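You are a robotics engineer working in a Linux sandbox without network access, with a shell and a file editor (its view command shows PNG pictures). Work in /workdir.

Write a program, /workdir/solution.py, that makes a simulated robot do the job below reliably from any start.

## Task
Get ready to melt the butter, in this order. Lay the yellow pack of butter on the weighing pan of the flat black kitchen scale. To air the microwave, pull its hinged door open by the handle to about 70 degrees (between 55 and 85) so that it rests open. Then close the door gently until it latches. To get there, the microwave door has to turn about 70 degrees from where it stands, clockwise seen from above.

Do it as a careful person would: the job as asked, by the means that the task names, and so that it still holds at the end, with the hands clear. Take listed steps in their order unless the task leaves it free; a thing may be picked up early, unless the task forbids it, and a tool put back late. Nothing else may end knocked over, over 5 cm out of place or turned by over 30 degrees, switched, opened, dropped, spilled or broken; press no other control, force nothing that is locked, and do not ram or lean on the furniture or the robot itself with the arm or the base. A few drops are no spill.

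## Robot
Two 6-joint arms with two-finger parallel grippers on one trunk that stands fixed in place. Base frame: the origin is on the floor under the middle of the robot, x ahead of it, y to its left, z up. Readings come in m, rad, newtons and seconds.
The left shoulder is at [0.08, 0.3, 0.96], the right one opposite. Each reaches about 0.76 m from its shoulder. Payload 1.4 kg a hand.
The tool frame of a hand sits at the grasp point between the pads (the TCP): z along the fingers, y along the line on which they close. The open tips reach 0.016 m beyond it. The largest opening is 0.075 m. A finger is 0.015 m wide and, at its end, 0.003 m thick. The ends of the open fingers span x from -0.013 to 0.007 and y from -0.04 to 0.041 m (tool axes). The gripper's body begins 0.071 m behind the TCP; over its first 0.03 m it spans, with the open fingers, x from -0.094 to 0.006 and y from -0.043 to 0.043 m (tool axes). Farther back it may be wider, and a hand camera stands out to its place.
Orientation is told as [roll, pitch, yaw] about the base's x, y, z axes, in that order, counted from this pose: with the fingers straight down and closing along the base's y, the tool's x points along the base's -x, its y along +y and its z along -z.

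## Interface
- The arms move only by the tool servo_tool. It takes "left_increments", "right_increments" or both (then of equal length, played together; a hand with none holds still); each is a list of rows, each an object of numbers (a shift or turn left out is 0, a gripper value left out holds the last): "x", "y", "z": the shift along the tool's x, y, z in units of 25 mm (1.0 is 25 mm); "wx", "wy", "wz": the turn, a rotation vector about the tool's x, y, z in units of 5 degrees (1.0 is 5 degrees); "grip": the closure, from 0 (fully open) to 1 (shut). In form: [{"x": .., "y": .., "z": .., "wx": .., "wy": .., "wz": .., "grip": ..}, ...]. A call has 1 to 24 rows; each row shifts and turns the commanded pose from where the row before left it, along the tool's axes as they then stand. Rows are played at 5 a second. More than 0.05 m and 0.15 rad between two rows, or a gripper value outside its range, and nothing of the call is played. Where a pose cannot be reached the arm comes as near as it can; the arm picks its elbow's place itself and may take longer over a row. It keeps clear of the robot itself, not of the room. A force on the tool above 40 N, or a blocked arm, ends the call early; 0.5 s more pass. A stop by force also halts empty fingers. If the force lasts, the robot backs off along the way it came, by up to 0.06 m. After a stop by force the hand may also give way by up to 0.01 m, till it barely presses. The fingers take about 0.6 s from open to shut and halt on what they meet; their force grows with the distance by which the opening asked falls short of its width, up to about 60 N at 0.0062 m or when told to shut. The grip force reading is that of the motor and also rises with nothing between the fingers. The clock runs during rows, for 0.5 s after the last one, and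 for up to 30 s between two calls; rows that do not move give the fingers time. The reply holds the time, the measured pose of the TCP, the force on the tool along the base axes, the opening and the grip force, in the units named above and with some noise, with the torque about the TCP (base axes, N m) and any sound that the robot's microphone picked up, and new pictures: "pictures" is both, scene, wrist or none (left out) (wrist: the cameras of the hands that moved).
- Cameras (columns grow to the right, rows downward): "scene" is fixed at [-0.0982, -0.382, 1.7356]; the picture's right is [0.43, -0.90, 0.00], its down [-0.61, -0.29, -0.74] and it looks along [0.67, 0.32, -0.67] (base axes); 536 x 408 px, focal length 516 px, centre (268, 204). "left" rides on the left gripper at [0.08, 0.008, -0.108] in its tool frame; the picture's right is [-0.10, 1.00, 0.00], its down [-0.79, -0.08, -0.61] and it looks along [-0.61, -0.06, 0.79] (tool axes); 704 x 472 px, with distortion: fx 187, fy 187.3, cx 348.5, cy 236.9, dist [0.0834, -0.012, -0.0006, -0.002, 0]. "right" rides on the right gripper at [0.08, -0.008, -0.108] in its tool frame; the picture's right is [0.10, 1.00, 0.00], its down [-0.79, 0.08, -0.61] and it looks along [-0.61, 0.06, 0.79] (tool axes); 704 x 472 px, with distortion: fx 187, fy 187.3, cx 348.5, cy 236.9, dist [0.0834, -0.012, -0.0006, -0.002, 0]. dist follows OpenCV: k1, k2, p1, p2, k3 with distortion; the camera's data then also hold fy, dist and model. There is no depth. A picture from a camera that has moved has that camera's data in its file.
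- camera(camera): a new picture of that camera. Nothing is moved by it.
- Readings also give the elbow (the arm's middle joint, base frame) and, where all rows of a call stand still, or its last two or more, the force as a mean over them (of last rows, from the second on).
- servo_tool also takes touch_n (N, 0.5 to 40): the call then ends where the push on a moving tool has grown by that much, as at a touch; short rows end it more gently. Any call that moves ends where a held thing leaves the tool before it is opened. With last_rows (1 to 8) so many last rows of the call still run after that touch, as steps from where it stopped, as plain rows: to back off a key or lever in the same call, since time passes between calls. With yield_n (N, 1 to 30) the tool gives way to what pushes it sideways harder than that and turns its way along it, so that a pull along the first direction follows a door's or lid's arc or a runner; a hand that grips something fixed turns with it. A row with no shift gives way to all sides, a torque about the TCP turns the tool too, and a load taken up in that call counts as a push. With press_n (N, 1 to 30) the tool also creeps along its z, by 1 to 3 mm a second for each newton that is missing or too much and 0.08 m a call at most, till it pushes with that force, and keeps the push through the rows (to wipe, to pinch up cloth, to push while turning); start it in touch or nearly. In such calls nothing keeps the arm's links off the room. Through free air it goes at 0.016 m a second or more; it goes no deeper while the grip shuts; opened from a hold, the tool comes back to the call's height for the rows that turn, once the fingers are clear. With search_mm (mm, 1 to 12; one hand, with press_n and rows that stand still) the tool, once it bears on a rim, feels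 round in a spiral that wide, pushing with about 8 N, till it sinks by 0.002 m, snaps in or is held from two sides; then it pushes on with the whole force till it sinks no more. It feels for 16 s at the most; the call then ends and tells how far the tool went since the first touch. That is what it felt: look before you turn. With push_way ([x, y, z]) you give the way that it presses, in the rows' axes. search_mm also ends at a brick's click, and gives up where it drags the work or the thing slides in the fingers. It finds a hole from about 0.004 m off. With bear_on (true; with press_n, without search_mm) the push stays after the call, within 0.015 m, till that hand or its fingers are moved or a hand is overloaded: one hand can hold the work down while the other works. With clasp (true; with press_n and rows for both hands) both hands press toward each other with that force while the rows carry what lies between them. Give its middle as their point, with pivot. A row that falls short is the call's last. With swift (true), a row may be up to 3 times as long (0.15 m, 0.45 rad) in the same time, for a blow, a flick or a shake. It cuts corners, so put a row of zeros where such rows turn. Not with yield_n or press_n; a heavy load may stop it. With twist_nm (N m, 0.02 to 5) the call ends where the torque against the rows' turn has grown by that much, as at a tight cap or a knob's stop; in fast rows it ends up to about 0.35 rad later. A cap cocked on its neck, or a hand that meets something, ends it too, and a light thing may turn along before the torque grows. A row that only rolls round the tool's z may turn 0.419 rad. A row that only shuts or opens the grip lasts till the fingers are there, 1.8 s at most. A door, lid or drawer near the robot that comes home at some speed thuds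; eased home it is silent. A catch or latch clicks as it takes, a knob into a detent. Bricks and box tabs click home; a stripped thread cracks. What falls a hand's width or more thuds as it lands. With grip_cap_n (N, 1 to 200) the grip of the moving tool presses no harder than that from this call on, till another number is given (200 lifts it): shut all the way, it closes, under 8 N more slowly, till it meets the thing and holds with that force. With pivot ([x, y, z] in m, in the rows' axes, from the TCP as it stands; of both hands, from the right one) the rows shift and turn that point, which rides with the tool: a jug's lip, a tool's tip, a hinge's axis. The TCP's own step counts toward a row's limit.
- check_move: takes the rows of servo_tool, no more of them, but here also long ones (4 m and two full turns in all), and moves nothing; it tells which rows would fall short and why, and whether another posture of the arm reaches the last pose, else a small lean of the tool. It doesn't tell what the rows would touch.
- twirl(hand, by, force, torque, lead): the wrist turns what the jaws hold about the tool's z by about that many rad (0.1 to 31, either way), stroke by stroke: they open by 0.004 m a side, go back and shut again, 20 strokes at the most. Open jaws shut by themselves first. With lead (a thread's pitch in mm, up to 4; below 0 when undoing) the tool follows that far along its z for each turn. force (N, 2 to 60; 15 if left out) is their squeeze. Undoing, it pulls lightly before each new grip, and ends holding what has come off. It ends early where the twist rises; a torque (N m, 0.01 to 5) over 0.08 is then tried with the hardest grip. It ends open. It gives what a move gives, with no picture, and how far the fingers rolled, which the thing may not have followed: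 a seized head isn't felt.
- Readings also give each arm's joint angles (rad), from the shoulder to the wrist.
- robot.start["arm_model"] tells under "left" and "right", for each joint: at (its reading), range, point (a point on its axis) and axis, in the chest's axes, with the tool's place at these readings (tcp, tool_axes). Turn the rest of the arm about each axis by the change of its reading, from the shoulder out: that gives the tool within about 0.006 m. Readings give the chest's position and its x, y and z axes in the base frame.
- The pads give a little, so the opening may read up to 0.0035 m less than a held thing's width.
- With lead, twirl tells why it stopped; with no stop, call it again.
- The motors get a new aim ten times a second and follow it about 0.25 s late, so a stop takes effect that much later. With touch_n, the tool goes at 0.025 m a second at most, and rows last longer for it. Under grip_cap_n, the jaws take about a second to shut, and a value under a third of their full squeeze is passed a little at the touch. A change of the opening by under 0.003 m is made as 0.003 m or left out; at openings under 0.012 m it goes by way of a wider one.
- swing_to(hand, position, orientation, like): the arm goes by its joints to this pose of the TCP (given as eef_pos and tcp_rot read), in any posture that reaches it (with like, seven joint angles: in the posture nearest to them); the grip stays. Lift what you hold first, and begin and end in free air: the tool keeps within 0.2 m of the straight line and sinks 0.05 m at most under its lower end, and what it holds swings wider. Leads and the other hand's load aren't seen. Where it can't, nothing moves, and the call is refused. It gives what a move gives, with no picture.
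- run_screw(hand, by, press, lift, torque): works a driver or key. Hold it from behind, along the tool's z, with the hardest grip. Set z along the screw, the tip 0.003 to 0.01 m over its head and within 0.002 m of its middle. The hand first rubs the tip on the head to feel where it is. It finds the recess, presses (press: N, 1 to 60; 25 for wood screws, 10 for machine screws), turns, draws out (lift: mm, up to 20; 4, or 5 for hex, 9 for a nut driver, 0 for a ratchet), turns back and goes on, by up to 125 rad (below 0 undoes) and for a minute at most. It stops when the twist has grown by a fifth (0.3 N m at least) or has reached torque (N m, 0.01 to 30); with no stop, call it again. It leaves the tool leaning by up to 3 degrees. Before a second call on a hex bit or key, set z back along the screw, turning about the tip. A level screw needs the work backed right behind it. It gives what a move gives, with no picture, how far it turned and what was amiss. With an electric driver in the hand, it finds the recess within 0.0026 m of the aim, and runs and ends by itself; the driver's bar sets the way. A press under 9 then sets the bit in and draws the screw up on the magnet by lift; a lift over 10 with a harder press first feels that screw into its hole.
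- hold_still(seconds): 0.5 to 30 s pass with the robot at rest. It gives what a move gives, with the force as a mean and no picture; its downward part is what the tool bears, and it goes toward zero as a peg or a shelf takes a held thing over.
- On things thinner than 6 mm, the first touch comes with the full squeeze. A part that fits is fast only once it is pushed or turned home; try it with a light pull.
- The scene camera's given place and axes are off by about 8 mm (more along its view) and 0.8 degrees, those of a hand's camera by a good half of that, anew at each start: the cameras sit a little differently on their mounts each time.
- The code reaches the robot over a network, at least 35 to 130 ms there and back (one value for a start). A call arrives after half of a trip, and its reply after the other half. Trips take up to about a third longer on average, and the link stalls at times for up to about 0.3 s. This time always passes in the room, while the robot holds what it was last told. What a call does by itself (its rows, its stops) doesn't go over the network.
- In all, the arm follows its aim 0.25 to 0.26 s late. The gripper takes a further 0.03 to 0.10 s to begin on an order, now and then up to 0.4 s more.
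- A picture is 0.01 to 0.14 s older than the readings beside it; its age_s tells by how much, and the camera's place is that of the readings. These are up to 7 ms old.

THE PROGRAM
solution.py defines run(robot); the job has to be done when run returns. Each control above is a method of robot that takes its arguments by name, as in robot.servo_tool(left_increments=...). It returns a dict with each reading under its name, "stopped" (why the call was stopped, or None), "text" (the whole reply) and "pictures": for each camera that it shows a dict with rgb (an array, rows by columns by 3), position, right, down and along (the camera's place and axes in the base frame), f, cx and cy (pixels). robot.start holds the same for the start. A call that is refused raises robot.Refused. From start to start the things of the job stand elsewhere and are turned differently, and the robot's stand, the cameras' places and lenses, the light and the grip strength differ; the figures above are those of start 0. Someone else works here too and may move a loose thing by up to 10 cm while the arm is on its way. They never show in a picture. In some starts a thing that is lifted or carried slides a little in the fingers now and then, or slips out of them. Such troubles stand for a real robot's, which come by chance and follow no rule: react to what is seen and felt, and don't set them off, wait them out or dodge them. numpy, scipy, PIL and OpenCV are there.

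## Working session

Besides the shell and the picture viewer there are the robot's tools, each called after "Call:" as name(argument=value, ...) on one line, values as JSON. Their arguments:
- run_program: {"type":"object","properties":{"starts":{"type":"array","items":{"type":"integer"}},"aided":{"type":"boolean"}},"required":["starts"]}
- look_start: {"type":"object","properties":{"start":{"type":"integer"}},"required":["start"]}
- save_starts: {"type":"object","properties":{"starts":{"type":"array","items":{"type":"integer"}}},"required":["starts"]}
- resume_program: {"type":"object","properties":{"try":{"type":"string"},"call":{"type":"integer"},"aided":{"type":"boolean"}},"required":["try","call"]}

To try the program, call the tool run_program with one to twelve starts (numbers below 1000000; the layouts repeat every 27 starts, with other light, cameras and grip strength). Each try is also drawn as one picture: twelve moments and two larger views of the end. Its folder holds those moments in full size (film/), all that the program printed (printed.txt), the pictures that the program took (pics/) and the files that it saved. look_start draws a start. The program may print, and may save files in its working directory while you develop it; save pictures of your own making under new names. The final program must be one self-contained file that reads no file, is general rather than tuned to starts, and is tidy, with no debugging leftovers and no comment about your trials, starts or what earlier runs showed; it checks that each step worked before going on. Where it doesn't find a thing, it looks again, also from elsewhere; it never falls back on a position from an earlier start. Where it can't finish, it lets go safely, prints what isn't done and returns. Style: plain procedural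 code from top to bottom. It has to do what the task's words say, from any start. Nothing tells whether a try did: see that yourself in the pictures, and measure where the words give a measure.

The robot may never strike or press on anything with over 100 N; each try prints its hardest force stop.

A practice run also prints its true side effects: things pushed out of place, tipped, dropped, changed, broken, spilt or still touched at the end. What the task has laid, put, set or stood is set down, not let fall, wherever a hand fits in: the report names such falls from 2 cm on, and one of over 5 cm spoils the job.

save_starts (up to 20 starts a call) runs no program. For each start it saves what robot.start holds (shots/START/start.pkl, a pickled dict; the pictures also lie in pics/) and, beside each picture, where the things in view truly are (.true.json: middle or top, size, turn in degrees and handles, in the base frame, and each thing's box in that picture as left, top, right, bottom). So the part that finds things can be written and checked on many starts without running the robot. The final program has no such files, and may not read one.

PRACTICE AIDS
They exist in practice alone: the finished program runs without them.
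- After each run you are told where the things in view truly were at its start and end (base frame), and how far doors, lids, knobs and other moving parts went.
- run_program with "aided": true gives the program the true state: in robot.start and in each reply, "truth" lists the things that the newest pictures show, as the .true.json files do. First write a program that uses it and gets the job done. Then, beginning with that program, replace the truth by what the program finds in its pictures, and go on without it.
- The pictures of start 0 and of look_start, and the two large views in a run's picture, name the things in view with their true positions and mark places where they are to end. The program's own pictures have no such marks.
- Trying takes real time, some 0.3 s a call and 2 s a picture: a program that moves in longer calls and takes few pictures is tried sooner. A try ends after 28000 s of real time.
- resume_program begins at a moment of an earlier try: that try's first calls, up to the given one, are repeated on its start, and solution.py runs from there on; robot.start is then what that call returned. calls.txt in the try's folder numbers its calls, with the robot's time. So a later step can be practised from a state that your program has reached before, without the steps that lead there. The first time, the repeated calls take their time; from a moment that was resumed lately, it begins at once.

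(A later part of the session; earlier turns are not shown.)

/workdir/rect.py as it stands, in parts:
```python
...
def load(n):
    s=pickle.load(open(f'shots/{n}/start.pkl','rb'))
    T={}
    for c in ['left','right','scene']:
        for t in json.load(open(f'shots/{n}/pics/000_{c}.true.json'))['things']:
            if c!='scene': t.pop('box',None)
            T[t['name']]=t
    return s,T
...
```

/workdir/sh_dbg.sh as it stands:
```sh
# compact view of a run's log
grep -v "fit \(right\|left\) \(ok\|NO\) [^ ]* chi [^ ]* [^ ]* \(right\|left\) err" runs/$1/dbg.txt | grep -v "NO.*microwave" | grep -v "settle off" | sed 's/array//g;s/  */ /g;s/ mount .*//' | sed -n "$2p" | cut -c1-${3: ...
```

View /workdir/runs/013_start3/film.png

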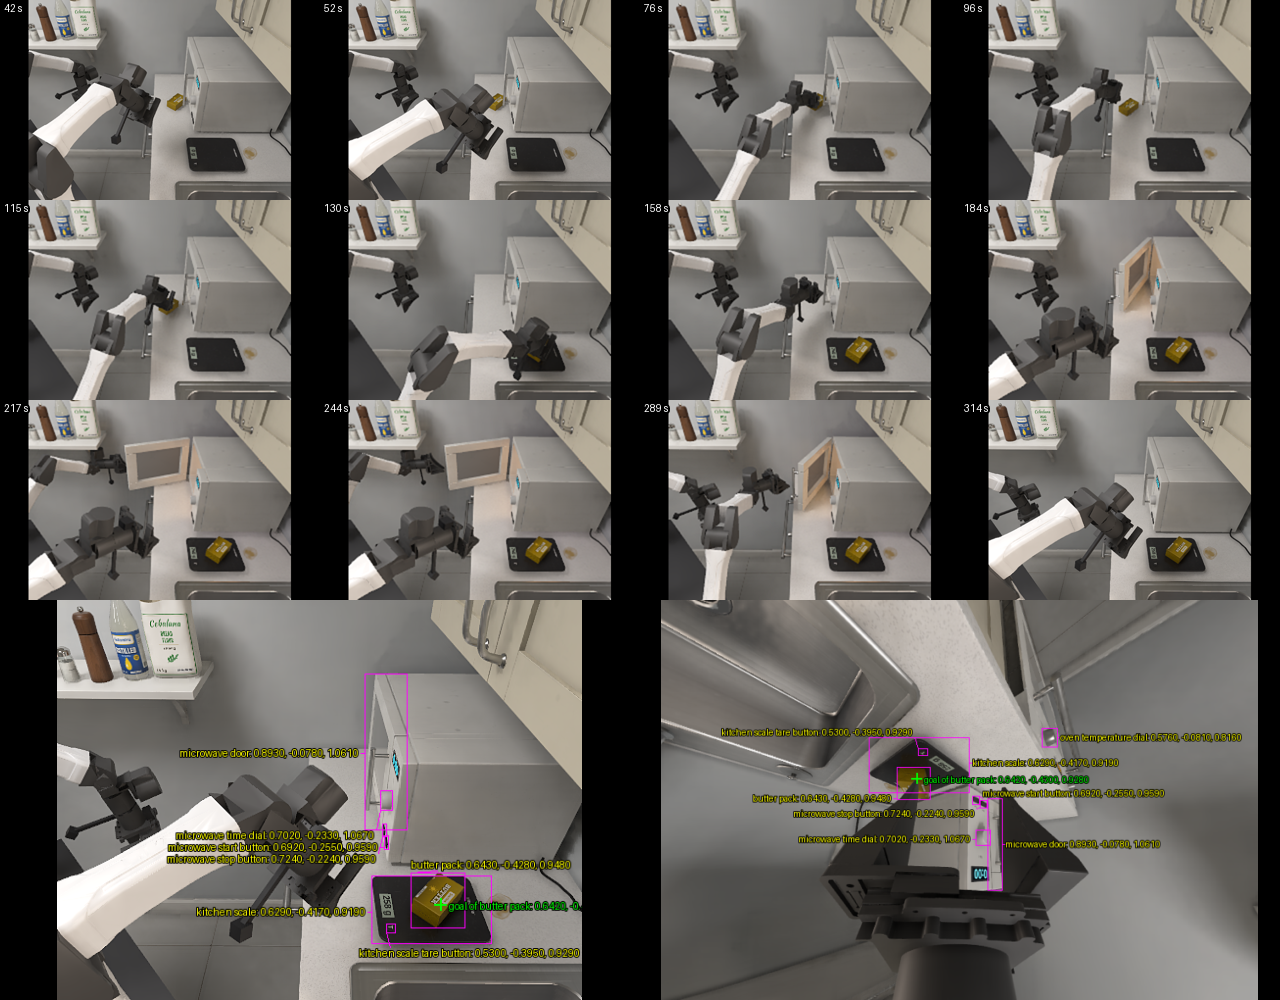

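Call:
run_program(starts=[78,67,56,60,73,79,58,59,61,63,64,66], aided=true)

```text
start 78: the program ran to its end; ended at 228 s after 104 calls; force stops 0; side effects: none; picture: runs/014_start78/film.png
truly, at the start (base frame, m): butter pack middle [0.634, -0.261, 0.93], turned -141.0 degrees; kitchen scale pan top [0.569, -0.415, 0.928], turned -135.0 degrees; microwave door middle [0.893, -0.078, 1.061], turned to 0.0 degrees (shut 0.0, open 100.0); kitchen scale tare button middle [0.457, -0.38, 0.929], slid to -0.0 (shut 0.0, open 0.002); kitchen scale middle [0.556, -0.402, 0.919], turned -135.0 degrees; oven temperature dial middle [0.576, -0.081, 0.816], turned to -0.0 degrees (shut 0.0, open 260.0); microwave start button middle [0.692, -0.255, 0.959], slid to -0.0 (shut 0.0, open 0.002); microwave stop button middle [0.724, -0.224, 0.959], slid to -0.0 (shut 0.0, open 0.002); microwave time dial middle [0.702, -0.233, 1.067], turned to -0.0 degrees (shut 0.0, open 330.0)
truly, at the end (base frame, m): butter pack middle [0.575, -0.412, 0.948], turned -152.0 degrees; kitchen scale pan top [0.569, -0.415, 0.928], turned -135.0 degrees; microwave door middle [0.893, -0.078, 1.061], turned to -0.0 degrees (shut 0.0, open 100.0); kitchen scale tare button middle [0.457, -0.38, 0.929], slid to -0.0 (shut 0.0, open 0.002); kitchen scale middle [0.556, -0.402, 0.919], turned -135.0 degrees; microwave time dial middle [0.702, -0.233, 1.067], turned to -0.0 degrees (shut 0.0, open 330.0); microwave start button middle [0.692, -0.255, 0.959], slid to -0.0 (shut 0.0, open 0.002); microwave stop button middle [0.724, -0.224, 0.959], slid to -0.0 (shut 0.0, open 0.002); oven temperature dial middle [0.576, -0.081, 0.816], turned to -0.0 degrees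 (shut 0.0, open 260.0)
truly, parts that move: microwave door turns from 0 (shut) to 100 (open) degrees: 0 at the start, 0 to 69.6 on the way, -0 at the end; kitchen scale tare button slides from 0 (shut) to 2 (open) mm: -0 at the start, -0 to -0 on the way, -0 at the end; oven temperature dial turns from 0 (shut) to 260 (open) degrees: -0 at the start, -0 to -0 on the way, -0 at the end; microwave start button slides from 0 (shut) to 2 (open) mm: -0 at the start, -0 to -0 on the way, -0 at the end; microwave stop button slides from 0 (shut) to 2 (open) mm: -0 at the start, -0 to -0 on the way, -0 at the end; microwave time dial turns from 0 (shut) to 330 (open) degrees: -0 at the start, -0 to -0 on the way, -0 at the end; microwave turntable turns from 0 (shut) to 90 (open) degrees: 0 at the start, 0 to 0 on the way, 0 at the end; tap spout turns from 0 (shut) to 60 (open) degrees: 0 at the start, 0 to 0 on the way, 0 at the end
Done: the butter is on the scale, and the microwave is aired and latched.

start 67: the program ran to its end; ended at 216 s after 103 calls; force stops 0; side effects: none; picture: runs/014_start67/film.png
truly, at the start (base frame, m): butter pack middle [0.592, -0.274, 0.93], turned -54.0 degrees; kitchen scale pan top [0.516, -0.516, 0.928], turned -135.0 degrees; microwave door middle [0.786, -0.184, 1.061], turned to 0.0 degrees (shut 0.0, open 100.0); oven temperature dial middle [0.47, -0.187, 0.816], turned to -0.0 degrees (shut 0.0, open 260.0); kitchen scale tare button middle [0.404, -0.482, 0.929], slid to -0.0 (shut 0.0, open 0.002); microwave start button middle [0.586, -0.361, 0.959], slid to -0.0 (shut 0.0, open 0.002); kitchen scale middle [0.503, -0.503, 0.919], turned -135.0 degrees; microwave stop button middle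 [0.617, -0.33, 0.959], slid to -0.0 (shut 0.0, open 0.002); microwave time dial middle [0.595, -0.339, 1.067], turned to -0.0 degrees (shut 0.0, open 330.0); pepper mill middle [0.315, 0.414, 1.3], turned -45.0 degrees
truly, at the end (base frame, m): butter pack middle [0.518, -0.517, 0.948], turned -61.0 degrees; kitchen scale pan top [0.516, -0.516, 0.928], turned -135.0 degrees; microwave door middle [0.786, -0.184, 1.061], turned to -0.0 degrees (shut 0.0, open 100.0); microwave time dial middle [0.595, -0.339, 1.067], turned to -0.0 degrees (shut 0.0, open 330.0); kitchen scale tare button middle [0.404, -0.482, 0.929], slid to -0.0 (shut 0.0, open 0.002); microwave start button middle [0.586, -0.361, 0.959], slid to -0.0 (shut 0.0, open 0.002); microwave stop button middle [0.617, -0.33, 0.959], slid to -0.0 (shut 0.0, open 0.002); kitchen scale middle [0.503, -0.503, 0.919], turned -135.0 degrees; oven temperature dial middle [0.47, -0.187, 0.816], turned to -0.0 degrees (shut 0.0, open 260.0); pepper mill middle [0.315, 0.414, 1.3], turned -45.0 degrees
truly, parts that move: microwave door turns from 0 (shut) to 100 (open) degrees: 0 at the start, 0 to 63.6 on the way, -0 at the end; oven temperature dial turns from 0 (shut) to 260 (open) degrees: -0 at the start, -0 to -0 on the way, -0 at the end; kitchen scale tare button slides from 0 (shut) to 2 (open) mm: -0 at the start, -0 to -0 on the way, -0 at the end; microwave start button slides from 0 (shut) to 2 (open) mm: -0 at the start, -0 to -0 on the way, -0 at the end; microwave stop button slides from 0 (shut) to 2 (open) mm: -0 at the start, -0 to -0 on the way, -0 at the end; microwave time dial turns from 0 (shut) to 330 (open) degrees: -0 at the start, -0 to -0 on the way, -0 at the end; microwave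 turntable turns from 0 (shut) to 90 (open) degrees: 0 at the start, 0 to 0 on the way, 0 at the end; oven mode dial turns from 0 (shut) to 270 (open) degrees: 0 at the start, 0 to 0 on the way, 0 at the end
Done: the butter is on the scale, and the microwave is aired and latched.

start 56: the program ran to its end; ended at 218 s after 106 calls; force stops 0; side effects: none; picture: runs/014_start56/film.png
truly, at the start (base frame, m): butter pack middle [0.591, -0.223, 0.93], turned 137.0 degrees; kitchen scale pan top [0.503, -0.433, 0.928], turned -135.0 degrees; microwave door middle [0.822, -0.148, 1.061], turned to 0.0 degrees (shut 0.0, open 100.0); kitchen scale tare button middle [0.391, -0.398, 0.929], slid to -0.0 (shut 0.0, open 0.002); oven temperature dial middle [0.505, -0.152, 0.816], turned to -0.0 degrees (shut 0.0, open 260.0); kitchen scale middle [0.491, -0.42, 0.919], turned -135.0 degrees; microwave start button middle [0.622, -0.325, 0.959], slid to -0.0 (shut 0.0, open 0.002); microwave stop button middle [0.653, -0.294, 0.959], slid to -0.0 (shut 0.0, open 0.002); microwave time dial middle [0.631, -0.303, 1.067], turned to -0.0 degrees (shut 0.0, open 330.0)
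truly, at the end (base frame, m): butter pack middle [0.508, -0.435, 0.948], turned 135.0 degrees; microwave door middle [0.822, -0.148, 1.061], turned to 0.0 degrees (shut 0.0, open 100.0); kitchen scale tare button middle [0.391, -0.398, 0.929], slid to -0.0 (shut 0.0, open 0.002); kitchen scale middle [0.491, -0.42, 0.919], turned -135.0 degrees; microwave time dial middle [0.631, -0.303, 1.067], turned to -0.0 degrees (shut 0.0, open 330.0); microwave start button middle [0.622, -0.325, 0.959], slid to -0.0 (shut 0.0, open 0.002); microwave stop button middle [0.653, -0.294, 0.959], slid to -0.0 (shut 0.0, open 0.002); oven temperature dial middle [0.505, -0.152, 0.816], turned to -0.0 degrees (shut 0.0, open 260.0)
truly, parts that move: microwave door turns from 0 (shut) to 100 (open) degrees: 0 at the start, 0 to 66.3 on the way, 0 at the end; kitchen scale tare button slides from 0 (shut) to 2 (open) mm: -0 at the start, -0 to -0 on the way, -0 at the end; oven temperature dial turns from 0 (shut) to 260 (open) degrees: -0 at the start, -0 to -0 on the way, -0 at the end; microwave start button slides from 0 (shut) to 2 (open) mm: -0 at the start, -0 to -0 on the way, -0 at the end; microwave stop button slides from 0 (shut) to 2 (open) mm: -0 at the start, -0 to -0 on the way, -0 at the end; microwave time dial turns from 0 (shut) to 330 (open) degrees: -0 at the start, -0 to -0 on the way, -0 at the end; oven mode dial turns from 0 (shut) to 270 (open) degrees: 0 at the start, 0 to 0 on the way, 0 at the end; microwave turntable turns from 0 (shut) to 90 (open) degrees: 0 at the start, 0 to 0 on the way, 0 at the end
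Done: the butter is on the scale, and the microwave is aired and latched.

start 60: the program ran to its end; ended at 233 s after 105 calls; force stops 0; side effects: none; picture: runs/014_start60/film.png
truly, at the start (base frame, m): butter pack middle [0.522, -0.274, 0.93], turned -95.0 degrees; kitchen scale pan top [0.494, -0.49, 0.928], turned -135.0 degrees; microwave door middle [0.822, -0.148, 1.061], turned to 0.0 degrees (shut 0.0, open 100.0); kitchen scale tare button middle [0.382, -0.455, 0.929], slid to -0.0 (shut 0.0, open 0.002); kitchen scale middle [0.482, -0.477, 0.919], turned -135.0 degrees; salt shaker middle [0.291, 0.496, 1.254], turned -45.0 degrees; pepper mill middle [0.351, 0.45, 1.3], turned -45.0 degrees; white vinegar bottle middle [0.425, 0.404, 1.326], turned -45.0 degrees
truly, at the end (base frame, m): butter pack middle [0.492, -0.495, 0.948], turned -149.0 degrees; kitchen scale pan top [0.494, -0.49, 0.928], turned -135.0 degrees; microwave door middle [0.822, -0.148, 1.061], turned to -0.0 degrees (shut 0.0, open 100.0); kitchen scale tare button middle [0.382, -0.455, 0.929], slid to -0.0 (shut 0.0, open 0.002); kitchen scale middle [0.482, -0.477, 0.919], turned -135.0 degrees; microwave time dial middle [0.631, -0.303, 1.067], turned to -0.0 degrees (shut 0.0, open 330.0); microwave start button middle [0.622, -0.325, 0.959], slid to -0.0 (shut 0.0, open 0.002); microwave stop button middle [0.653, -0.294, 0.959], slid to -0.0 (shut 0.0, open 0.002); oven temperature dial middle [0.505, -0.152, 0.816], turned to -0.0 degrees (shut 0.0, open 260.0)
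truly, parts that move: microwave door turns from 0 (shut) to 100 (open) degrees: 0 at the start, 0 to 67.1 on the way, -0 at the end; kitchen scale tare button slides from 0 (shut) to 2 (open) mm: -0 at the start, -0 to -0 on the way, -0 at the end; microwave time dial turns from 0 (shut) to 330 (open) degrees: -0 at the start, -0 to -0 on the way, -0 at the end; microwave start button slides from 0 (shut) to 2 (open) mm: -0 at the start, -0 to -0 on the way, -0 at the end; microwave stop button slides from 0 (shut) to 2 (open) mm: -0 at the start, -0 to -0 on the way, -0 at the end; oven temperature dial turns from 0 (shut) to 260 (open) degrees: -0 at the start, -0 to -0 on the way, -0 at the end; microwave turntable turns from 0 (shut) to 90 (open) degrees: 0 at the start, 0 to 0 on the way, 0 at the end; oven mode dial turns from 0 (shut) to 270 (open) degrees: 0 at the start, 0 to 0 on the way, 0 at the end
Done: the butter is on the scale, and the microwave is aired and latched.

start 73: the program ran to its end; ended at 216 s after 103 calls; force stops 0; side effects: none; picture: runs/014_start73/film.png
truly, at the start (base frame, m): butter pack middle [0.554, -0.231, 0.93], turned -72.0 degrees; kitchen scale pan top [0.549, -0.478, 0.928], turned -135.0 degrees; microwave door middle [0.822, -0.148, 1.061], turned to 0.0 degrees (shut 0.0, open 100.0); oven temperature dial middle [0.505, -0.152, 0.816], turned to -0.0 degrees (shut 0.0, open 260.0); kitchen scale tare button middle [0.436, -0.443, 0.929], slid to -0.0 (shut 0.0, open 0.002); kitchen scale middle [0.536, -0.465, 0.919], turned -135.0 degrees; microwave start button middle [0.622, -0.325, 0.959], slid to -0.0 (shut 0.0, open 0.002); microwave stop button middle [0.653, -0.294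, 0.959], slid to -0.0 (shut 0.0, open 0.002); microwave time dial middle [0.631, -0.303, 1.067], turned to -0.0 degrees (shut 0.0, open 330.0); salt shaker middle [0.291, 0.496, 1.254], turned -45.0 degrees; pepper mill middle [0.351, 0.45, 1.3], turned -45.0 degrees; white vinegar bottle middle [0.425, 0.404, 1.326], turned -45.0 degrees
truly, at the end (base frame, m): butter pack middle [0.555, -0.478, 0.948], turned -61.0 degrees; kitchen scale pan top [0.549, -0.478, 0.928], turned -135.0 degrees; microwave door middle [0.822, -0.148, 1.061], turned to -0.0 degrees (shut 0.0, open 100.0); kitchen scale tare button middle [0.436, -0.443, 0.929], slid to -0.0 (shut 0.0, open 0.002); microwave time dial middle [0.631, -0.303, 1.067], turned to -0.0 degrees (shut 0.0, open 330.0); kitchen scale middle [0.536, -0.465, 0.919], turned -135.0 degrees; microwave start button middle [0.622, -0.325, 0.959], slid to -0.0 (shut 0.0, open 0.002); microwave stop button middle [0.653, -0.294, 0.959], slid to -0.0 (shut 0.0, open 0.002); oven temperature dial middle [0.505, -0.152, 0.816], turned to -0.0 degrees (shut 0.0, open 260.0)
truly, parts that move: microwave door turns from 0 (shut) to 100 (open) degrees: 0 at the start, 0 to 65.2 on the way, -0 at the end; oven temperature dial turns from 0 (shut) to 260 (open) degrees: -0 at the start, -0 to -0 on the way, -0 at the end; kitchen scale tare button slides from 0 (shut) to 2 (open) mm: -0 at the start, -0 to -0 on the way, -0 at the end; microwave start button slides from 0 (shut) to 2 (open) mm: -0 at the start, -0 to -0 on the way, -0 at the end; microwave stop button slides from 0 (shut) to 2 (open) mm: -0 at the start, -0 to -0 on the way, -0 at the end; microwave time dial turns from 0 (shut) to 330 (open) degrees: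 -0 at the start, -0 to -0 on the way, -0 at the end; oven mode dial turns from 0 (shut) to 270 (open) degrees: 0 at the start, 0 to 0 on the way, 0 at the end; microwave turntable turns from 0 (shut) to 90 (open) degrees: 0 at the start, 0 to 0 on the way, 0 at the end
Done: the butter is on the scale, and the microwave is aired and latched.

start 79: the program ran to its end; ended at 250 s after 113 calls; force stops 0; side effects: scale was pushed out of place; picture: runs/014_start79/film.png
truly, at the start (base frame, m): butter pack middle [0.619, -0.223, 0.93], turned 125.0 degrees; kitchen scale pan top [0.591, -0.464, 0.928], turned -135.0 degrees; microwave door middle [0.857, -0.184, 1.061], turned to 0.0 degrees (shut 0.0, open 100.0); kitchen scale tare button middle [0.479, -0.429, 0.929], slid to -0.0 (shut 0.0, open 0.002); oven temperature dial middle [0.541, -0.187, 0.816], turned to -0.0 degrees (shut 0.0, open 260.0); kitchen scale middle [0.578, -0.451, 0.919], turned -135.0 degrees; microwave start button middle [0.657, -0.361, 0.959], slid to -0.0 (shut 0.0, open 0.002); microwave stop button middle [0.688, -0.33, 0.959], slid to -0.0 (shut 0.0, open 0.002); microwave time dial middle [0.666, -0.339, 1.067], turned to -0.0 degrees (shut 0.0, open 330.0); white vinegar bottle middle [0.46, 0.368, 1.326], turned -45.0 degrees
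truly, at the end (base frame, m): butter pack middle [0.577, -0.544, 0.948], turned 158.0 degrees; kitchen scale pan top [0.578, -0.537, 0.928], turned -113.0 degrees; microwave door middle [0.857, -0.184, 1.061], turned to -0.0 degrees (shut 0.0, open 100.0); kitchen scale tare button middle [0.461, -0.546, 0.929], slid to -0.0 (shut 0.0, open 0.002); microwave time dial middle [0.666, -0.339, 1.067], turned to -0.0 degrees (shut 0.0, open 330.0); microwave start button middle [0.657, -0.361, 0.959], slid to -0.0 (shut 0.0, open 0.002); kitchen scale middle [0.561, -0.53, 0.919], turned -113.0 degrees; microwave stop button middle [0.688, -0.33, 0.959], slid to -0.0 (shut 0.0, open 0.002); oven temperature dial middle [0.541, -0.187, 0.816], turned to -0.0 degrees (shut 0.0, open 260.0)
truly, parts that move: microwave door turns from 0 (shut) to 100 (open) degrees: 0 at the start, 0 to 65.5 on the way, -0 at the end; kitchen scale tare button slides from 0 (shut) to 2 (open) mm: -0 at the start, -0 to -0 on the way, -0 at the end; oven temperature dial turns from 0 (shut) to 260 (open) degrees: -0 at the start, -0 to -0 on the way, -0 at the end; microwave start button slides from 0 (shut) to 2 (open) mm: -0 at the start, -0 to -0 on the way, -0 at the end; microwave stop button slides from 0 (shut) to 2 (open) mm: -0 at the start, -0 to -0 on the way, -0 at the end; microwave time dial turns from 0 (shut) to 330 (open) degrees: -0 at the start, -0 to -0 on the way, -0 at the end; oven mode dial turns from 0 (shut) to 270 (open) degrees: 0 at the start, 0 to 0 on the way, 0 at the end; microwave turntable turns from 0 (shut) to 90 (open) degrees: 0 at the start, 0 to 0 on the way, 0 at the end
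Done: the butter is on the scale, and the microwave is aired and latched.

start 58: the program ran to its end; ended at 228 s after 103 calls; force stops 0; side effects: none; picture: runs/014_start58/film.png
truly, at the start (base frame, m): butter pack middle [0.554, -0.214, 0.93], turned -58.0 degrees; kitchen scale pan top [0.499, -0.485, 0.928], turned -135.0 degrees; microwave door middle [0.822, -0.148, 1.061], turned to 0.0 degrees (shut 0.0, open 100.0); kitchen scale tare button middle [0.387, -0.45, 0.929], slid to -0.0 (shut 0.0, open 0.002); oven temperature dial middle [0.505, -0.152, 0.816], turned to -0.0 degrees (shut 0.0, open 260.0); kitchen scale middle [0.486, -0.472, 0.919], turned -135.0 degrees; microwave start button middle [0.622, -0.325, 0.959], slid to -0.0 (shut 0.0, open 0.002); microwave stop button middle [0.653, -0.294, 0.959], slid to -0.0 (shut 0.0, open 0.002); microwave time dial middle [0.631, -0.303, 1.067], turned to -0.0 degrees (shut 0.0, open 330.0)
truly, at the end (base frame, m): butter pack middle [0.501, -0.491, 0.948], turned -46.0 degrees; kitchen scale pan top [0.499, -0.485, 0.928], turned -135.0 degrees; microwave door middle [0.822, -0.148, 1.061], turned to 0.0 degrees (shut 0.0, open 100.0); kitchen scale tare button middle [0.387, -0.45, 0.929], slid to -0.0 (shut 0.0, open 0.002); kitchen scale middle [0.486, -0.472, 0.919], turned -135.0 degrees; microwave time dial middle [0.631, -0.303, 1.067], turned to -0.0 degrees (shut 0.0, open 330.0); microwave start button middle [0.622, -0.325, 0.959], slid to -0.0 (shut 0.0, open 0.002); microwave stop button middle [0.653, -0.294, 0.959], slid to -0.0 (shut 0.0, open 0.002); oven temperature dial middle [0.505, -0.152, 0.816], turned to -0.0 degrees (shut 0.0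, open 260.0)
truly, parts that move: microwave door turns from 0 (shut) to 100 (open) degrees: 0 at the start, 0 to 65.8 on the way, 0 at the end; kitchen scale tare button slides from 0 (shut) to 2 (open) mm: -0 at the start, -0 to -0 on the way, -0 at the end; oven temperature dial turns from 0 (shut) to 260 (open) degrees: -0 at the start, -0 to -0 on the way, -0 at the end; microwave start button slides from 0 (shut) to 2 (open) mm: -0 at the start, -0 to -0 on the way, -0 at the end; microwave stop button slides from 0 (shut) to 2 (open) mm: -0 at the start, -0 to -0 on the way, -0 at the end; microwave time dial turns from 0 (shut) to 330 (open) degrees: -0 at the start, -0 to -0 on the way, -0 at the end; oven mode dial turns from 0 (shut) to 270 (open) degrees: 0 at the start, 0 to 0 on the way, 0 at the end; microwave turntable turns from 0 (shut) to 90 (open) degrees: 0 at the start, 0 to 0 on the way, 0 at the end
Done: the butter is on the scale, and the microwave is aired and latched.

start 59: the program ran to its end; ended at 228 s after 105 calls; force stops 0; side effects: none; picture: runs/014_start59/film.png
truly, at the start (base frame, m): butter pack middle [0.514, -0.226, 0.93], turned 144.0 degrees; kitchen scale pan top [0.506, -0.479, 0.928], turned -135.0 degrees; microwave door middle [0.822, -0.148, 1.061], turned to 0.0 degrees (shut 0.0, open 100.0); kitchen scale tare button middle [0.393, -0.444, 0.929], slid to -0.0 (shut 0.0, open 0.002); oven temperature dial middle [0.505, -0.152, 0.816], turned to -0.0 degrees (shut 0.0, open 260.0); kitchen scale middle [0.493, -0.466, 0.919], turned -135.0 degrees; microwave start button middle [0.622, -0.325, 0.959], slid to -0.0 (shut 0.0, open 0.002); microwave stop button middle [0.653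, -0.294, 0.959], slid to -0.0 (shut 0.0, open 0.002); microwave time dial middle [0.631, -0.303, 1.067], turned to -0.0 degrees (shut 0.0, open 330.0); salt shaker middle [0.291, 0.496, 1.254], turned -45.0 degrees; pepper mill middle [0.351, 0.45, 1.3], turned -45.0 degrees; white vinegar bottle middle [0.425, 0.404, 1.326], turned -45.0 degrees
truly, at the end (base frame, m): butter pack middle [0.502, -0.472, 0.948], turned 137.0 degrees; kitchen scale pan top [0.506, -0.479, 0.928], turned -135.0 degrees; microwave door middle [0.822, -0.148, 1.061], turned to -0.0 degrees (shut 0.0, open 100.0); kitchen scale tare button middle [0.393, -0.444, 0.929], slid to -0.0 (shut 0.0, open 0.002); kitchen scale middle [0.493, -0.466, 0.919], turned -135.0 degrees; microwave time dial middle [0.631, -0.303, 1.067], turned to -0.0 degrees (shut 0.0, open 330.0); microwave start button middle [0.622, -0.325, 0.959], slid to -0.0 (shut 0.0, open 0.002); microwave stop button middle [0.653, -0.294, 0.959], slid to -0.0 (shut 0.0, open 0.002); oven temperature dial middle [0.505, -0.152, 0.816], turned to -0.0 degrees (shut 0.0, open 260.0)
truly, parts that move: microwave door turns from 0 (shut) to 100 (open) degrees: 0 at the start, 0 to 65.6 on the way, -0 at the end; kitchen scale tare button slides from 0 (shut) to 2 (open) mm: -0 at the start, -0 to -0 on the way, -0 at the end; oven temperature dial turns from 0 (shut) to 260 (open) degrees: -0 at the start, -0 to -0 on the way, -0 at the end; microwave start button slides from 0 (shut) to 2 (open) mm: -0 at the start, -0 to -0 on the way, -0 at the end; microwave stop button slides from 0 (shut) to 2 (open) mm: -0 at the start, -0 to -0 on the way, -0 at the end; microwave time dial turns from 0 (shut) to 330 (open) degrees: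 -0 at the start, -0 to -0 on the way, -0 at the end; oven mode dial turns from 0 (shut) to 270 (open) degrees: 0 at the start, 0 to 0 on the way, 0 at the end; microwave turntable turns from 0 (shut) to 90 (open) degrees: 0 at the start, 0 to 0 on the way, 0 at the end
Done: the butter is on the scale, and the microwave is aired and latched.

start 61: the program ran to its end; ended at 231 s after 102 calls; force stops 0; side effects: none; picture: runs/014_start61/film.png
truly, at the start (base frame, m): butter pack middle [0.504, -0.309, 0.93], turned -42.0 degrees; kitchen scale pan top [0.527, -0.528, 0.928], turned -135.0 degrees; microwave door middle [0.857, -0.184, 1.061], turned to 0.0 degrees (shut 0.0, open 100.0); kitchen scale tare button middle [0.414, -0.494, 0.929], slid to -0.0 (shut 0.0, open 0.002); oven temperature dial middle [0.541, -0.187, 0.816], turned to -0.0 degrees (shut 0.0, open 260.0); kitchen scale middle [0.514, -0.515, 0.919], turned -135.0 degrees; microwave start button middle [0.657, -0.361, 0.959], slid to -0.0 (shut 0.0, open 0.002); microwave stop button middle [0.688, -0.33, 0.959], slid to -0.0 (shut 0.0, open 0.002); microwave time dial middle [0.666, -0.339, 1.067], turned to -0.0 degrees (shut 0.0, open 330.0)
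truly, at the end (base frame, m): butter pack middle [0.528, -0.532, 0.948], turned -45.0 degrees; kitchen scale pan top [0.527, -0.528, 0.928], turned -135.0 degrees; microwave door middle [0.857, -0.184, 1.061], turned to -0.0 degrees (shut 0.0, open 100.0); kitchen scale tare button middle [0.414, -0.494, 0.929], slid to -0.0 (shut 0.0, open 0.002); microwave time dial middle [0.666, -0.339, 1.067], turned to -0.0 degrees (shut 0.0, open 330.0); kitchen scale middle [0.514, -0.515, 0.919], turned -135.0 degrees; microwave start button middle [0.657, -0.361, 0.959], slid to -0.0 (shut 0.0, open 0.002); microwave stop button middle [0.688, -0.33, 0.959], slid to -0.0 (shut 0.0, open 0.002); oven temperature dial middle [0.541, -0.187, 0.816], turned to -0.0 degrees (shut 0.0, open 260.0)
truly, parts that move: microwave door turns from 0 (shut) to 100 (open) degrees: 0 at the start, 0 to 66.1 on the way, -0 at the end; kitchen scale tare button slides from 0 (shut) to 2 (open) mm: -0 at the start, -0 to -0 on the way, -0 at the end; oven temperature dial turns from 0 (shut) to 260 (open) degrees: -0 at the start, -0 to -0 on the way, -0 at the end; microwave start button slides from 0 (shut) to 2 (open) mm: -0 at the start, -0 to -0 on the way, -0 at the end; microwave stop button slides from 0 (shut) to 2 (open) mm: -0 at the start, -0 to -0 on the way, -0 at the end; microwave time dial turns from 0 (shut) to 330 (open) degrees: -0 at the start, -0 to -0 on the way, -0 at the end; microwave turntable turns from 0 (shut) to 90 (open) degrees: 0 at the start, 0 to 0 on the way, 0 at the end; oven mode dial turns from 0 (shut) to 270 (open) degrees: 0 at the start, 0 to 0 on the way, 0 at the end
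Done: the butter is on the scale, and the microwave is aired and latched.

start 63: the program ran to its end; ended at 213 s after 103 calls; force stops 0; side effects: none; picture: runs/014_start63/film.png
truly, at the start (base frame, m): butter pack middle [0.631, -0.257, 0.93], turned -176.0 degrees; kitchen scale pan top [0.544, -0.544, 0.928], turned -135.0 degrees; microwave door middle [0.822, -0.219, 1.061], turned to 0.0 degrees (shut 0.0, open 100.0); oven temperature dial middle [0.505, -0.222, 0.816], turned to -0.0 degrees (shut 0.0, open 260.0); kitchen scale tare button middle [0.432, -0.51, 0.929], slid to -0.0 (shut 0.0, open 0.002); kitchen scale middle [0.532, -0.532, 0.919], turned -135.0 degrees; microwave start button middle [0.622, -0.396, 0.959], slid to -0.0 (shut 0.0, open 0.002); microwave stop button middle [0.653, -0.365, 0.959], slid to -0.0 (shut 0.0, open 0.002); microwave time dial middle [0.631, -0.374, 1.067], turned to -0.0 degrees (shut 0.0, open 330.0)
truly, at the end (base frame, m): butter pack middle [0.549, -0.546, 0.948], turned -179.0 degrees; kitchen scale pan top [0.544, -0.544, 0.928], turned -135.0 degrees; microwave door middle [0.822, -0.219, 1.061], turned to -0.0 degrees (shut 0.0, open 100.0); kitchen scale tare button middle [0.432, -0.51, 0.929], slid to -0.0 (shut 0.0, open 0.002); microwave time dial middle [0.631, -0.374, 1.067], turned to -0.0 degrees (shut 0.0, open 330.0); microwave start button middle [0.622, -0.396, 0.959], slid to -0.0 (shut 0.0, open 0.002); microwave stop button middle [0.653, -0.365, 0.959], slid to -0.0 (shut 0.0, open 0.002); kitchen scale middle [0.532, -0.532, 0.919], turned -135.0 degrees; oven temperature dial middle [0.505, -0.222, 0.816], turned to -0.0 degrees (shut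 0.0, open 260.0)
truly, parts that move: microwave door turns from 0 (shut) to 100 (open) degrees: 0 at the start, 0 to 61.7 on the way, -0 at the end; oven temperature dial turns from 0 (shut) to 260 (open) degrees: -0 at the start, -0 to -0 on the way, -0 at the end; kitchen scale tare button slides from 0 (shut) to 2 (open) mm: -0 at the start, -0 to -0 on the way, -0 at the end; microwave start button slides from 0 (shut) to 2 (open) mm: -0 at the start, -0 to -0 on the way, -0 at the end; microwave stop button slides from 0 (shut) to 2 (open) mm: -0 at the start, -0 to -0 on the way, -0 at the end; microwave time dial turns from 0 (shut) to 330 (open) degrees: -0 at the start, -0 to -0 on the way, -0 at the end; oven mode dial turns from 0 (shut) to 270 (open) degrees: 0 at the start, 0 to 0 on the way, 0 at the end; microwave turntable turns from 0 (shut) to 90 (open) degrees: 0 at the start, 0 to 0 on the way, 0 at the end
Done: the butter is on the scale, and the microwave is aired and latched.

start 64: the program ran to its end; ended at 246 s after 106 calls; force stops 0; side effects: none; picture: runs/014_start64/film.png
truly, at the start (base frame, m): butter pack middle [0.523, -0.226, 0.93], turned -171.0 degrees; kitchen scale pan top [0.621, -0.409, 0.928], turned -135.0 degrees; microwave door middle [0.893, -0.078, 1.061], turned to 0.0 degrees (shut 0.0, open 100.0); kitchen scale tare button middle [0.508, -0.374, 0.929], slid to -0.0 (shut 0.0, open 0.002); oven temperature dial middle [0.576, -0.081, 0.816], turned to -0.0 degrees (shut 0.0, open 260.0); kitchen scale middle [0.608, -0.396, 0.919], turned -135.0 degrees; microwave start button middle [0.692, -0.255, 0.959], slid to -0.0 (shut 0.0, open 0.002); microwave stop button middle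 [0.724, -0.224, 0.959], slid to -0.0 (shut 0.0, open 0.002); microwave time dial middle [0.702, -0.233, 1.067], turned to -0.0 degrees (shut 0.0, open 330.0); oven mode dial middle [0.816, 0.159, 0.816], turned to 0.0 degrees (shut 0.0, open 270.0)
truly, at the end (base frame, m): butter pack middle [0.621, -0.413, 0.948], turned -166.0 degrees; kitchen scale pan top [0.621, -0.409, 0.928], turned -135.0 degrees; microwave door middle [0.893, -0.078, 1.061], turned to -0.0 degrees (shut 0.0, open 100.0); kitchen scale tare button middle [0.508, -0.374, 0.929], slid to -0.0 (shut 0.0, open 0.002); kitchen scale middle [0.608, -0.396, 0.919], turned -135.0 degrees; microwave time dial middle [0.702, -0.233, 1.067], turned to -0.0 degrees (shut 0.0, open 330.0); microwave start button middle [0.692, -0.255, 0.959], slid to -0.0 (shut 0.0, open 0.002); microwave stop button middle [0.724, -0.224, 0.959], slid to -0.0 (shut 0.0, open 0.002); oven temperature dial middle [0.576, -0.081, 0.816], turned to -0.0 degrees (shut 0.0, open 260.0)
truly, parts that move: microwave door turns from 0 (shut) to 100 (open) degrees: 0 at the start, 0 to 69.1 on the way, -0 at the end; kitchen scale tare button slides from 0 (shut) to 2 (open) mm: -0 at the start, -0 to -0 on the way, -0 at the end; oven temperature dial turns from 0 (shut) to 260 (open) degrees: -0 at the start, -0 to -0 on the way, -0 at the end; microwave start button slides from 0 (shut) to 2 (open) mm: -0 at the start, -0 to -0 on the way, -0 at the end; microwave stop button slides from 0 (shut) to 2 (open) mm: -0 at the start, -0 to -0 on the way, -0 at the end; microwave time dial turns from 0 (shut) to 330 (open) degrees: -0 at the start, -0 to -0 on the way, -0 at the end; oven mode dial turns from 0 (shut) to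 270 (open) degrees: 0 at the start, 0 to 0 on the way, 0 at the end; microwave turntable turns from 0 (shut) to 90 (open) degrees: 0 at the start, 0 to 0 on the way, 0 at the end
Done: the butter is on the scale, and the microwave is aired and latched.

start 66: the program ran to its end; ended at 237 s after 111 calls; force stops 0; side effects: none; picture: runs/014_start66/film.png
truly, at the start (base frame, m): butter pack middle [0.617, -0.132, 0.93], turned 6.0 degrees; kitchen scale pan top [0.54, -0.445, 0.928], turned -135.0 degrees; microwave door middle [0.857, -0.113, 1.061], turned to 0.0 degrees (shut 0.0, open 100.0); kitchen scale tare button middle [0.427, -0.41, 0.929], slid to -0.0 (shut 0.0, open 0.002); oven temperature dial middle [0.541, -0.116, 0.816], turned to -0.0 degrees (shut 0.0, open 260.0); kitchen scale middle [0.527, -0.432, 0.919], turned -135.0 degrees; microwave start button middle [0.657, -0.29, 0.959], slid to -0.0 (shut 0.0, open 0.002); microwave stop button middle [0.688, -0.259, 0.959], slid to -0.0 (shut 0.0, open 0.002); microwave time dial middle [0.666, -0.268, 1.067], turned to -0.0 degrees (shut 0.0, open 330.0); oven mode dial middle [0.781, 0.124, 0.816], turned to 0.0 degrees (shut 0.0, open 270.0); white vinegar bottle middle [0.46, 0.439, 1.326], turned -45.0 degrees; bag of flour middle [0.556, 0.386, 1.304], turned -41.0 degrees
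truly, at the end (base frame, m): butter pack middle [0.541, -0.45, 0.948], turned -1.0 degrees; kitchen scale pan top [0.54, -0.445, 0.928], turned -135.0 degrees; microwave door middle [0.857, -0.113, 1.061], turned to -0.0 degrees (shut 0.0, open 100.0); kitchen scale tare button middle [0.427, -0.41, 0.929], slid to -0.0 (shut 0.0, open 0.002); kitchen scale middle [0.527, -0.432, 0.919], turned -135.0 degrees; microwave time dial middle [0.666, -0.268, 1.067], turned to -0.0 degrees (shut 0.0, open 330.0); microwave start button middle [0.657, -0.29, 0.959], slid to -0.0 (shut 0.0, open 0.002); microwave stop button middle [0.688, -0.259, 0.959], slid to -0.0 (shut 0.0, open 0.002); oven temperature dial middle [0.541, -0.116, 0.816], turned to -0.0 degrees (shut 0.0, open 260.0)
truly, parts that move: microwave door turns from 0 (shut) to 100 (open) degrees: 0 at the start, 0 to 67.3 on the way, -0 at the end; kitchen scale tare button slides from 0 (shut) to 2 (open) mm: -0 at the start, -0 to -0 on the way, -0 at the end; oven temperature dial turns from 0 (shut) to 260 (open) degrees: -0 at the start, -0 to -0 on the way, -0 at the end; microwave start button slides from 0 (shut) to 2 (open) mm: -0 at the start, -0 to -0 on the way, -0 at the end; microwave stop button slides from 0 (shut) to 2 (open) mm: -0 at the start, -0 to -0 on the way, -0 at the end; microwave time dial turns from 0 (shut) to 330 (open) degrees: -0 at the start, -0 to -0 on the way, -0 at the end; oven mode dial turns from 0 (shut) to 270 (open) degrees: 0 at the start, 0 to 0 on the way, 0 at the end; microwave turntable turns from 0 (shut) to 90 (open) degrees: 0 at the start, 0 to 0 on the way, 0 at the end
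Done: the butter is on the scale, and the microwave is aired and latched.
```

```bash
cd /workdir && sh sh_dbg.sh 014_start79 1,62 140; python3 - <<'E'
import pickle,numpy as np
log=pickle.load(open('runs/014_start79/log.pkl','rb'))
for i,(k,kw,r) in enumerate(log[:48]):
    T={t['name']:t for t in r.get('truth',[])}
    if T: print(i,[(n[:6],np.round(T[n].get('middle'),3).tolist(),T[n].get('turned')) for n in('butter pack','kitchen scale') if n in T])
E
```

```text
 #1 t1.8 right 6rows [ 0.3062 -0.3003 0.9953] F [-0.9, 1.4, -3.3] w 0.0751 0.1 
 #2 t5.7 right 16rows [ 0.3681 -0.3 1.1461] F [2.1, 2.1, 3.5] w 0.0751 0.0 
 #3 fit right ok 133/133 chi 2 0.7s microwave [ 0.9809 -0.0431 0.0005] -135.2 door -0.0 right err [5.5 0.9 1.1] [-1. 1.1 1.9]
 #4 t9.9 right 9rows [ 0.3829 -0.3271 1.093 ] F [-5.2, 0.4, -6.3] w 0.0751 0.1 
 settled True 0.005 [ 1.4 3.7 0.1 -0.5 -0.6 0.4]
 #5 fit right ok 121/122 chi 0 1.0s microwave [ 0.9785 -0.0411 0.0006] -135.0 door -0.0 right err [ 5.4 0.6 -0.2] [-1.3 0.6 1.7]
 #5 fit right ok 64/67 chi 1 1.3s scale [ 0.5784 -0.4519 0.91 ] -134.1 
 #5 fit right ok 71/77 chi 8 1.7s butter [ 0.6184 -0.2208 0.9088] 125.1 tilt 0 
 butter grip (([-6., 0., -3.]), ([0. , 0. , 0.034]), 60.0, 3.5018489581962107, 0.0)
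 #6 t19.2 right 12rows [ 0.5893 -0.1902 1.0098] F [-10.7, -6.9, -4.5] w 0.0751 0.0 
 settled True 0.005 [-3.5 -2.3 1.2 -0.2 0.3 -0. ]
 #7 fit right ok 131/142 chi 8 1.3s microwave [ 0.9706 -0.0271 0.0011] -133.6 door -0.0 right err [ 3.5 -2.3 0.9] [-1.2 0.9 0.1]
 #7 fit right ok 54/62 chi 2 0.8s butter [ 0.618 -0.2223 0.9095] 126.2 tilt 0 
 #8 t22.6 right 4rows [ 0.5997 -0.1993 0.9667] F [-2.3, -1.6, -1.1] w 0.0751 0.1 
 #9 t23.6 right 2rows [ 0.5997 -0.2003 0.9737] F [5.5, 4.3, -1.4] w 0.0751 0.2 
 settled True 0.004 [ 3.1 -0. 1.7 0.3 0.1 -0.4]
 #10 fit right ok 102/104 chi 3 0.7s microwave [ 0.9748 -0.0319 0.0006] -134.0 door -0.0 right err [ 3.3 -0.1 3.3] [-1.2 1. -0.1]
 #10 fit right ok 53/61 chi 1 0.3s butter [ 0.6182 -0.2244 0.9089] 124.6 tilt 0 
 #11 t27.1 right 4rows [ 0.6183 -0.224 0.9661] F [-3.0, -1.5, 1.0] w 0.0751 0.1 
 #12 t28.5 right 3rows [ 0.6174 -0.2243 0.9488] F [-7.2, -3.5, 0.6] w 0.0751 0.0 
 settled True 0.0025 [-1.2 -0.5 0.2 -0.1 0.3 0.2]
 #13 t30.1 right 3rows [ 0.6177 -0.2231 0.9477] F [-6.0, -2.4, 0.1] w 0.0626 26.9 
 #14 t31.4 right 3rows [ 0.6137 -0.2236 0.9494] F [-4.6, -1.5, -2.9] w 0.0626 26.8 
 #15 t32.6 right 2rows [ 0.6178 -0.222 0.9598] F [10.1, 4.4, 2.2] w 0.0617 21.9 
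 settled True 0.005 [ 3.8 0.7 1.3 0.1 0.5 -0.9]
 #16 fit right ok 58/58 chi 1 2.1s microwave [ 0.9747 -0.0318 0.0007] -134.0 door -0.0 right err [ 3.3 -0.1 4.1] [-1.2 1.2 0.2]
 #16 fit right ok 31/38 chi 7 2.2s butter [ 0.6163 -0.2235 0.9154] 129.8 tilt 5 
 #17 t41.1 right 24rows [ 0.5463 -0.4055 0.9861] F [-5.4, 7.6, -4.9] w 0.0617 29.7 
 #18 t42.8 right 5rows [ 0.5947 -0.4624 0.9846] F [-11.7, 1.7, -5.4] w 0.0617 29.7 
 #19 t43.9 right 2rows [ 0.5991 -0.4632 0.9898] F [-7.3, 0.3, -4.3] w 0.0617 29.9 
 settled True 0.005 [ 2.8 -1.3 -0.7 -0. 0.7 0.1]
 #20 fit right ok 35/39 chi 1 1.2s butter [ 0.5942 -0.4606 0.945 ] 135.6 tilt 4 
 #20 fit right NO 4/20 chi 0 0.8s scale [ 0.5848 -0.4492 0.9108] -132.9 
 #20 fit right NO 12/20 chi 9 1.5s scale [ 0.5353 -0.4821 0.91 ] -133.9 
 #20 fit right NO 8/17 chi 2 0.9s scale [ 0.5353 -0.4821 0.91 ] -133.9 
 #21 fit scene ok 167/176 chi 7 0.6s microwave [ 0.9776 -0.0349 0.0014] -134.4 door -0.0 
 #21 fit scene NO 11/58 chi 1 0.2s scale [ 0.5838 -0.4497 0.9106] -133.4 
 #21 fit scene NO 24/71 chi 1 0.6s scale [ 0.6333 -0.672 0.91 ] -134.4 
 #21 fit scene NO 34/67 chi 3 1.2s scale [ 0.6333 -0.672 0.91 ] -134.4 
 #21 fit scene ok 55/69 chi 9 1.8s scale [ 0.5668 -0.5344 0.9089] -112.8 
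 #22 t51.7 right 6rows [ 0.5895 -0.5388 0.9835] F [-2.6, 0.9, -2.7] w 0.0617 29.6 
 #23 t52.7 right 2rows [ 0.5838 -0.5404 0.9872] F [9.3, -3.3, -0.2] w 0.0617 29.3 
 settled True 0.005 [ 4.2 -0.5 0.6 0. 0.6 0.2]
 #24 fit right ok 38/38 chi 1 2.7s butter [ 0.5813 -0.5403 0.9411] 142.3 tilt 3 
 #24 fit right ok 20/20 chi 10 1.6s scale [ 0.563 -0.5362 0.9126] -112.6 
 #25 t56.2 right 3rows [ 0.5801 -0.542 1.0009] F [2.4, -0.5, -3.1] w 0.0617 29.6 
 settled True 0.005 [ 0.9 0.7 0.1 -0.6 0.3 -0.3]
 #26 fit right ok 38/38 chi 0 0.7s butter [ 0.5794 -0.5422 0.9485] 143.5 tilt 1 
 #26 fit right ok 23/23 chi 0 0.6s scale [ 0.5628 -0.5363 0.9129] -112.7 
 #27 t60.3 right 6rows [ 0.5773 -0.5416 1.0011] F [4.6, -1.7, -2.1] w 0.0616 28.1 
 settled True 0.005 [ 2.3 0.4 -1.1 0.1 0.3 0.5]
 #28 fit right ok 26/26 chi 4 1.6s microwave [ 0.9769 -0.035 0.0017] -134.2 door -0.0 right err [3.9 2. 3.2] [-1.6 2.4 1.8]
 #28 fit right ok 40/40 chi 1 0.4s butter [ 0.5761 -0.54 0.9474] 157.2 tilt 1 
 #28 fit right NO 19/22 chi 0 0.3s scale [ 0.5642 -0.5337 0.9136] -112.7 
 #28 fit right NO 15/18 chi 4 0.5s scale [ 0.5314 -0.5394 0.91 ] -134.2 
 #28 fit right NO 17/20 chi 1 0.6s scale [ 0.5314 -0.5394 0.91 ] -134.2 
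 #29 fit scene ok 167/176 chi 1 0.5s microwave [ 0.9775 -0.0361 0.0018] -134.3 door -0.0 
 #29 fit scene ok 60/62 chi 0 0.2s scale [ 0.5646 -0.5315 0.913 ] -113.0 
 #30 t66.0 right 5rows [ 0.5782 -0.5433 0.9956] F [1.2, -1.0, -1.0] w 0.0616 28.0 
 #31 t67.5 right 4rows [ 0.5792 -0.5445 0.9866] F [-0.3, 0.3, 0.2] w 0.0616 28.5 
 #32 t68.3 right 1rows [ 0.5793 -0.5453 0.9859] F [-3.1, 1.0, -1.0] w 0.0616 28.9 
 #33 t69.8 right 3rows [ 0.5845 -0.5473 0.9948] F [-3.0, 2.0, -0.2] w 0.0751 0.1 Traceback (most recent call last):
  File "<stdin>", line 5, in <module>
    return _wrapfunc(a, 'round', decimals=decimals, out=out)
    return _wrapit(obj, method, *args, **kwds)
    result = getattr(arr, method)(*args, **kwds)
TypeError: unsupported operand type(s) for *: 'NoneType' and 'float'
```

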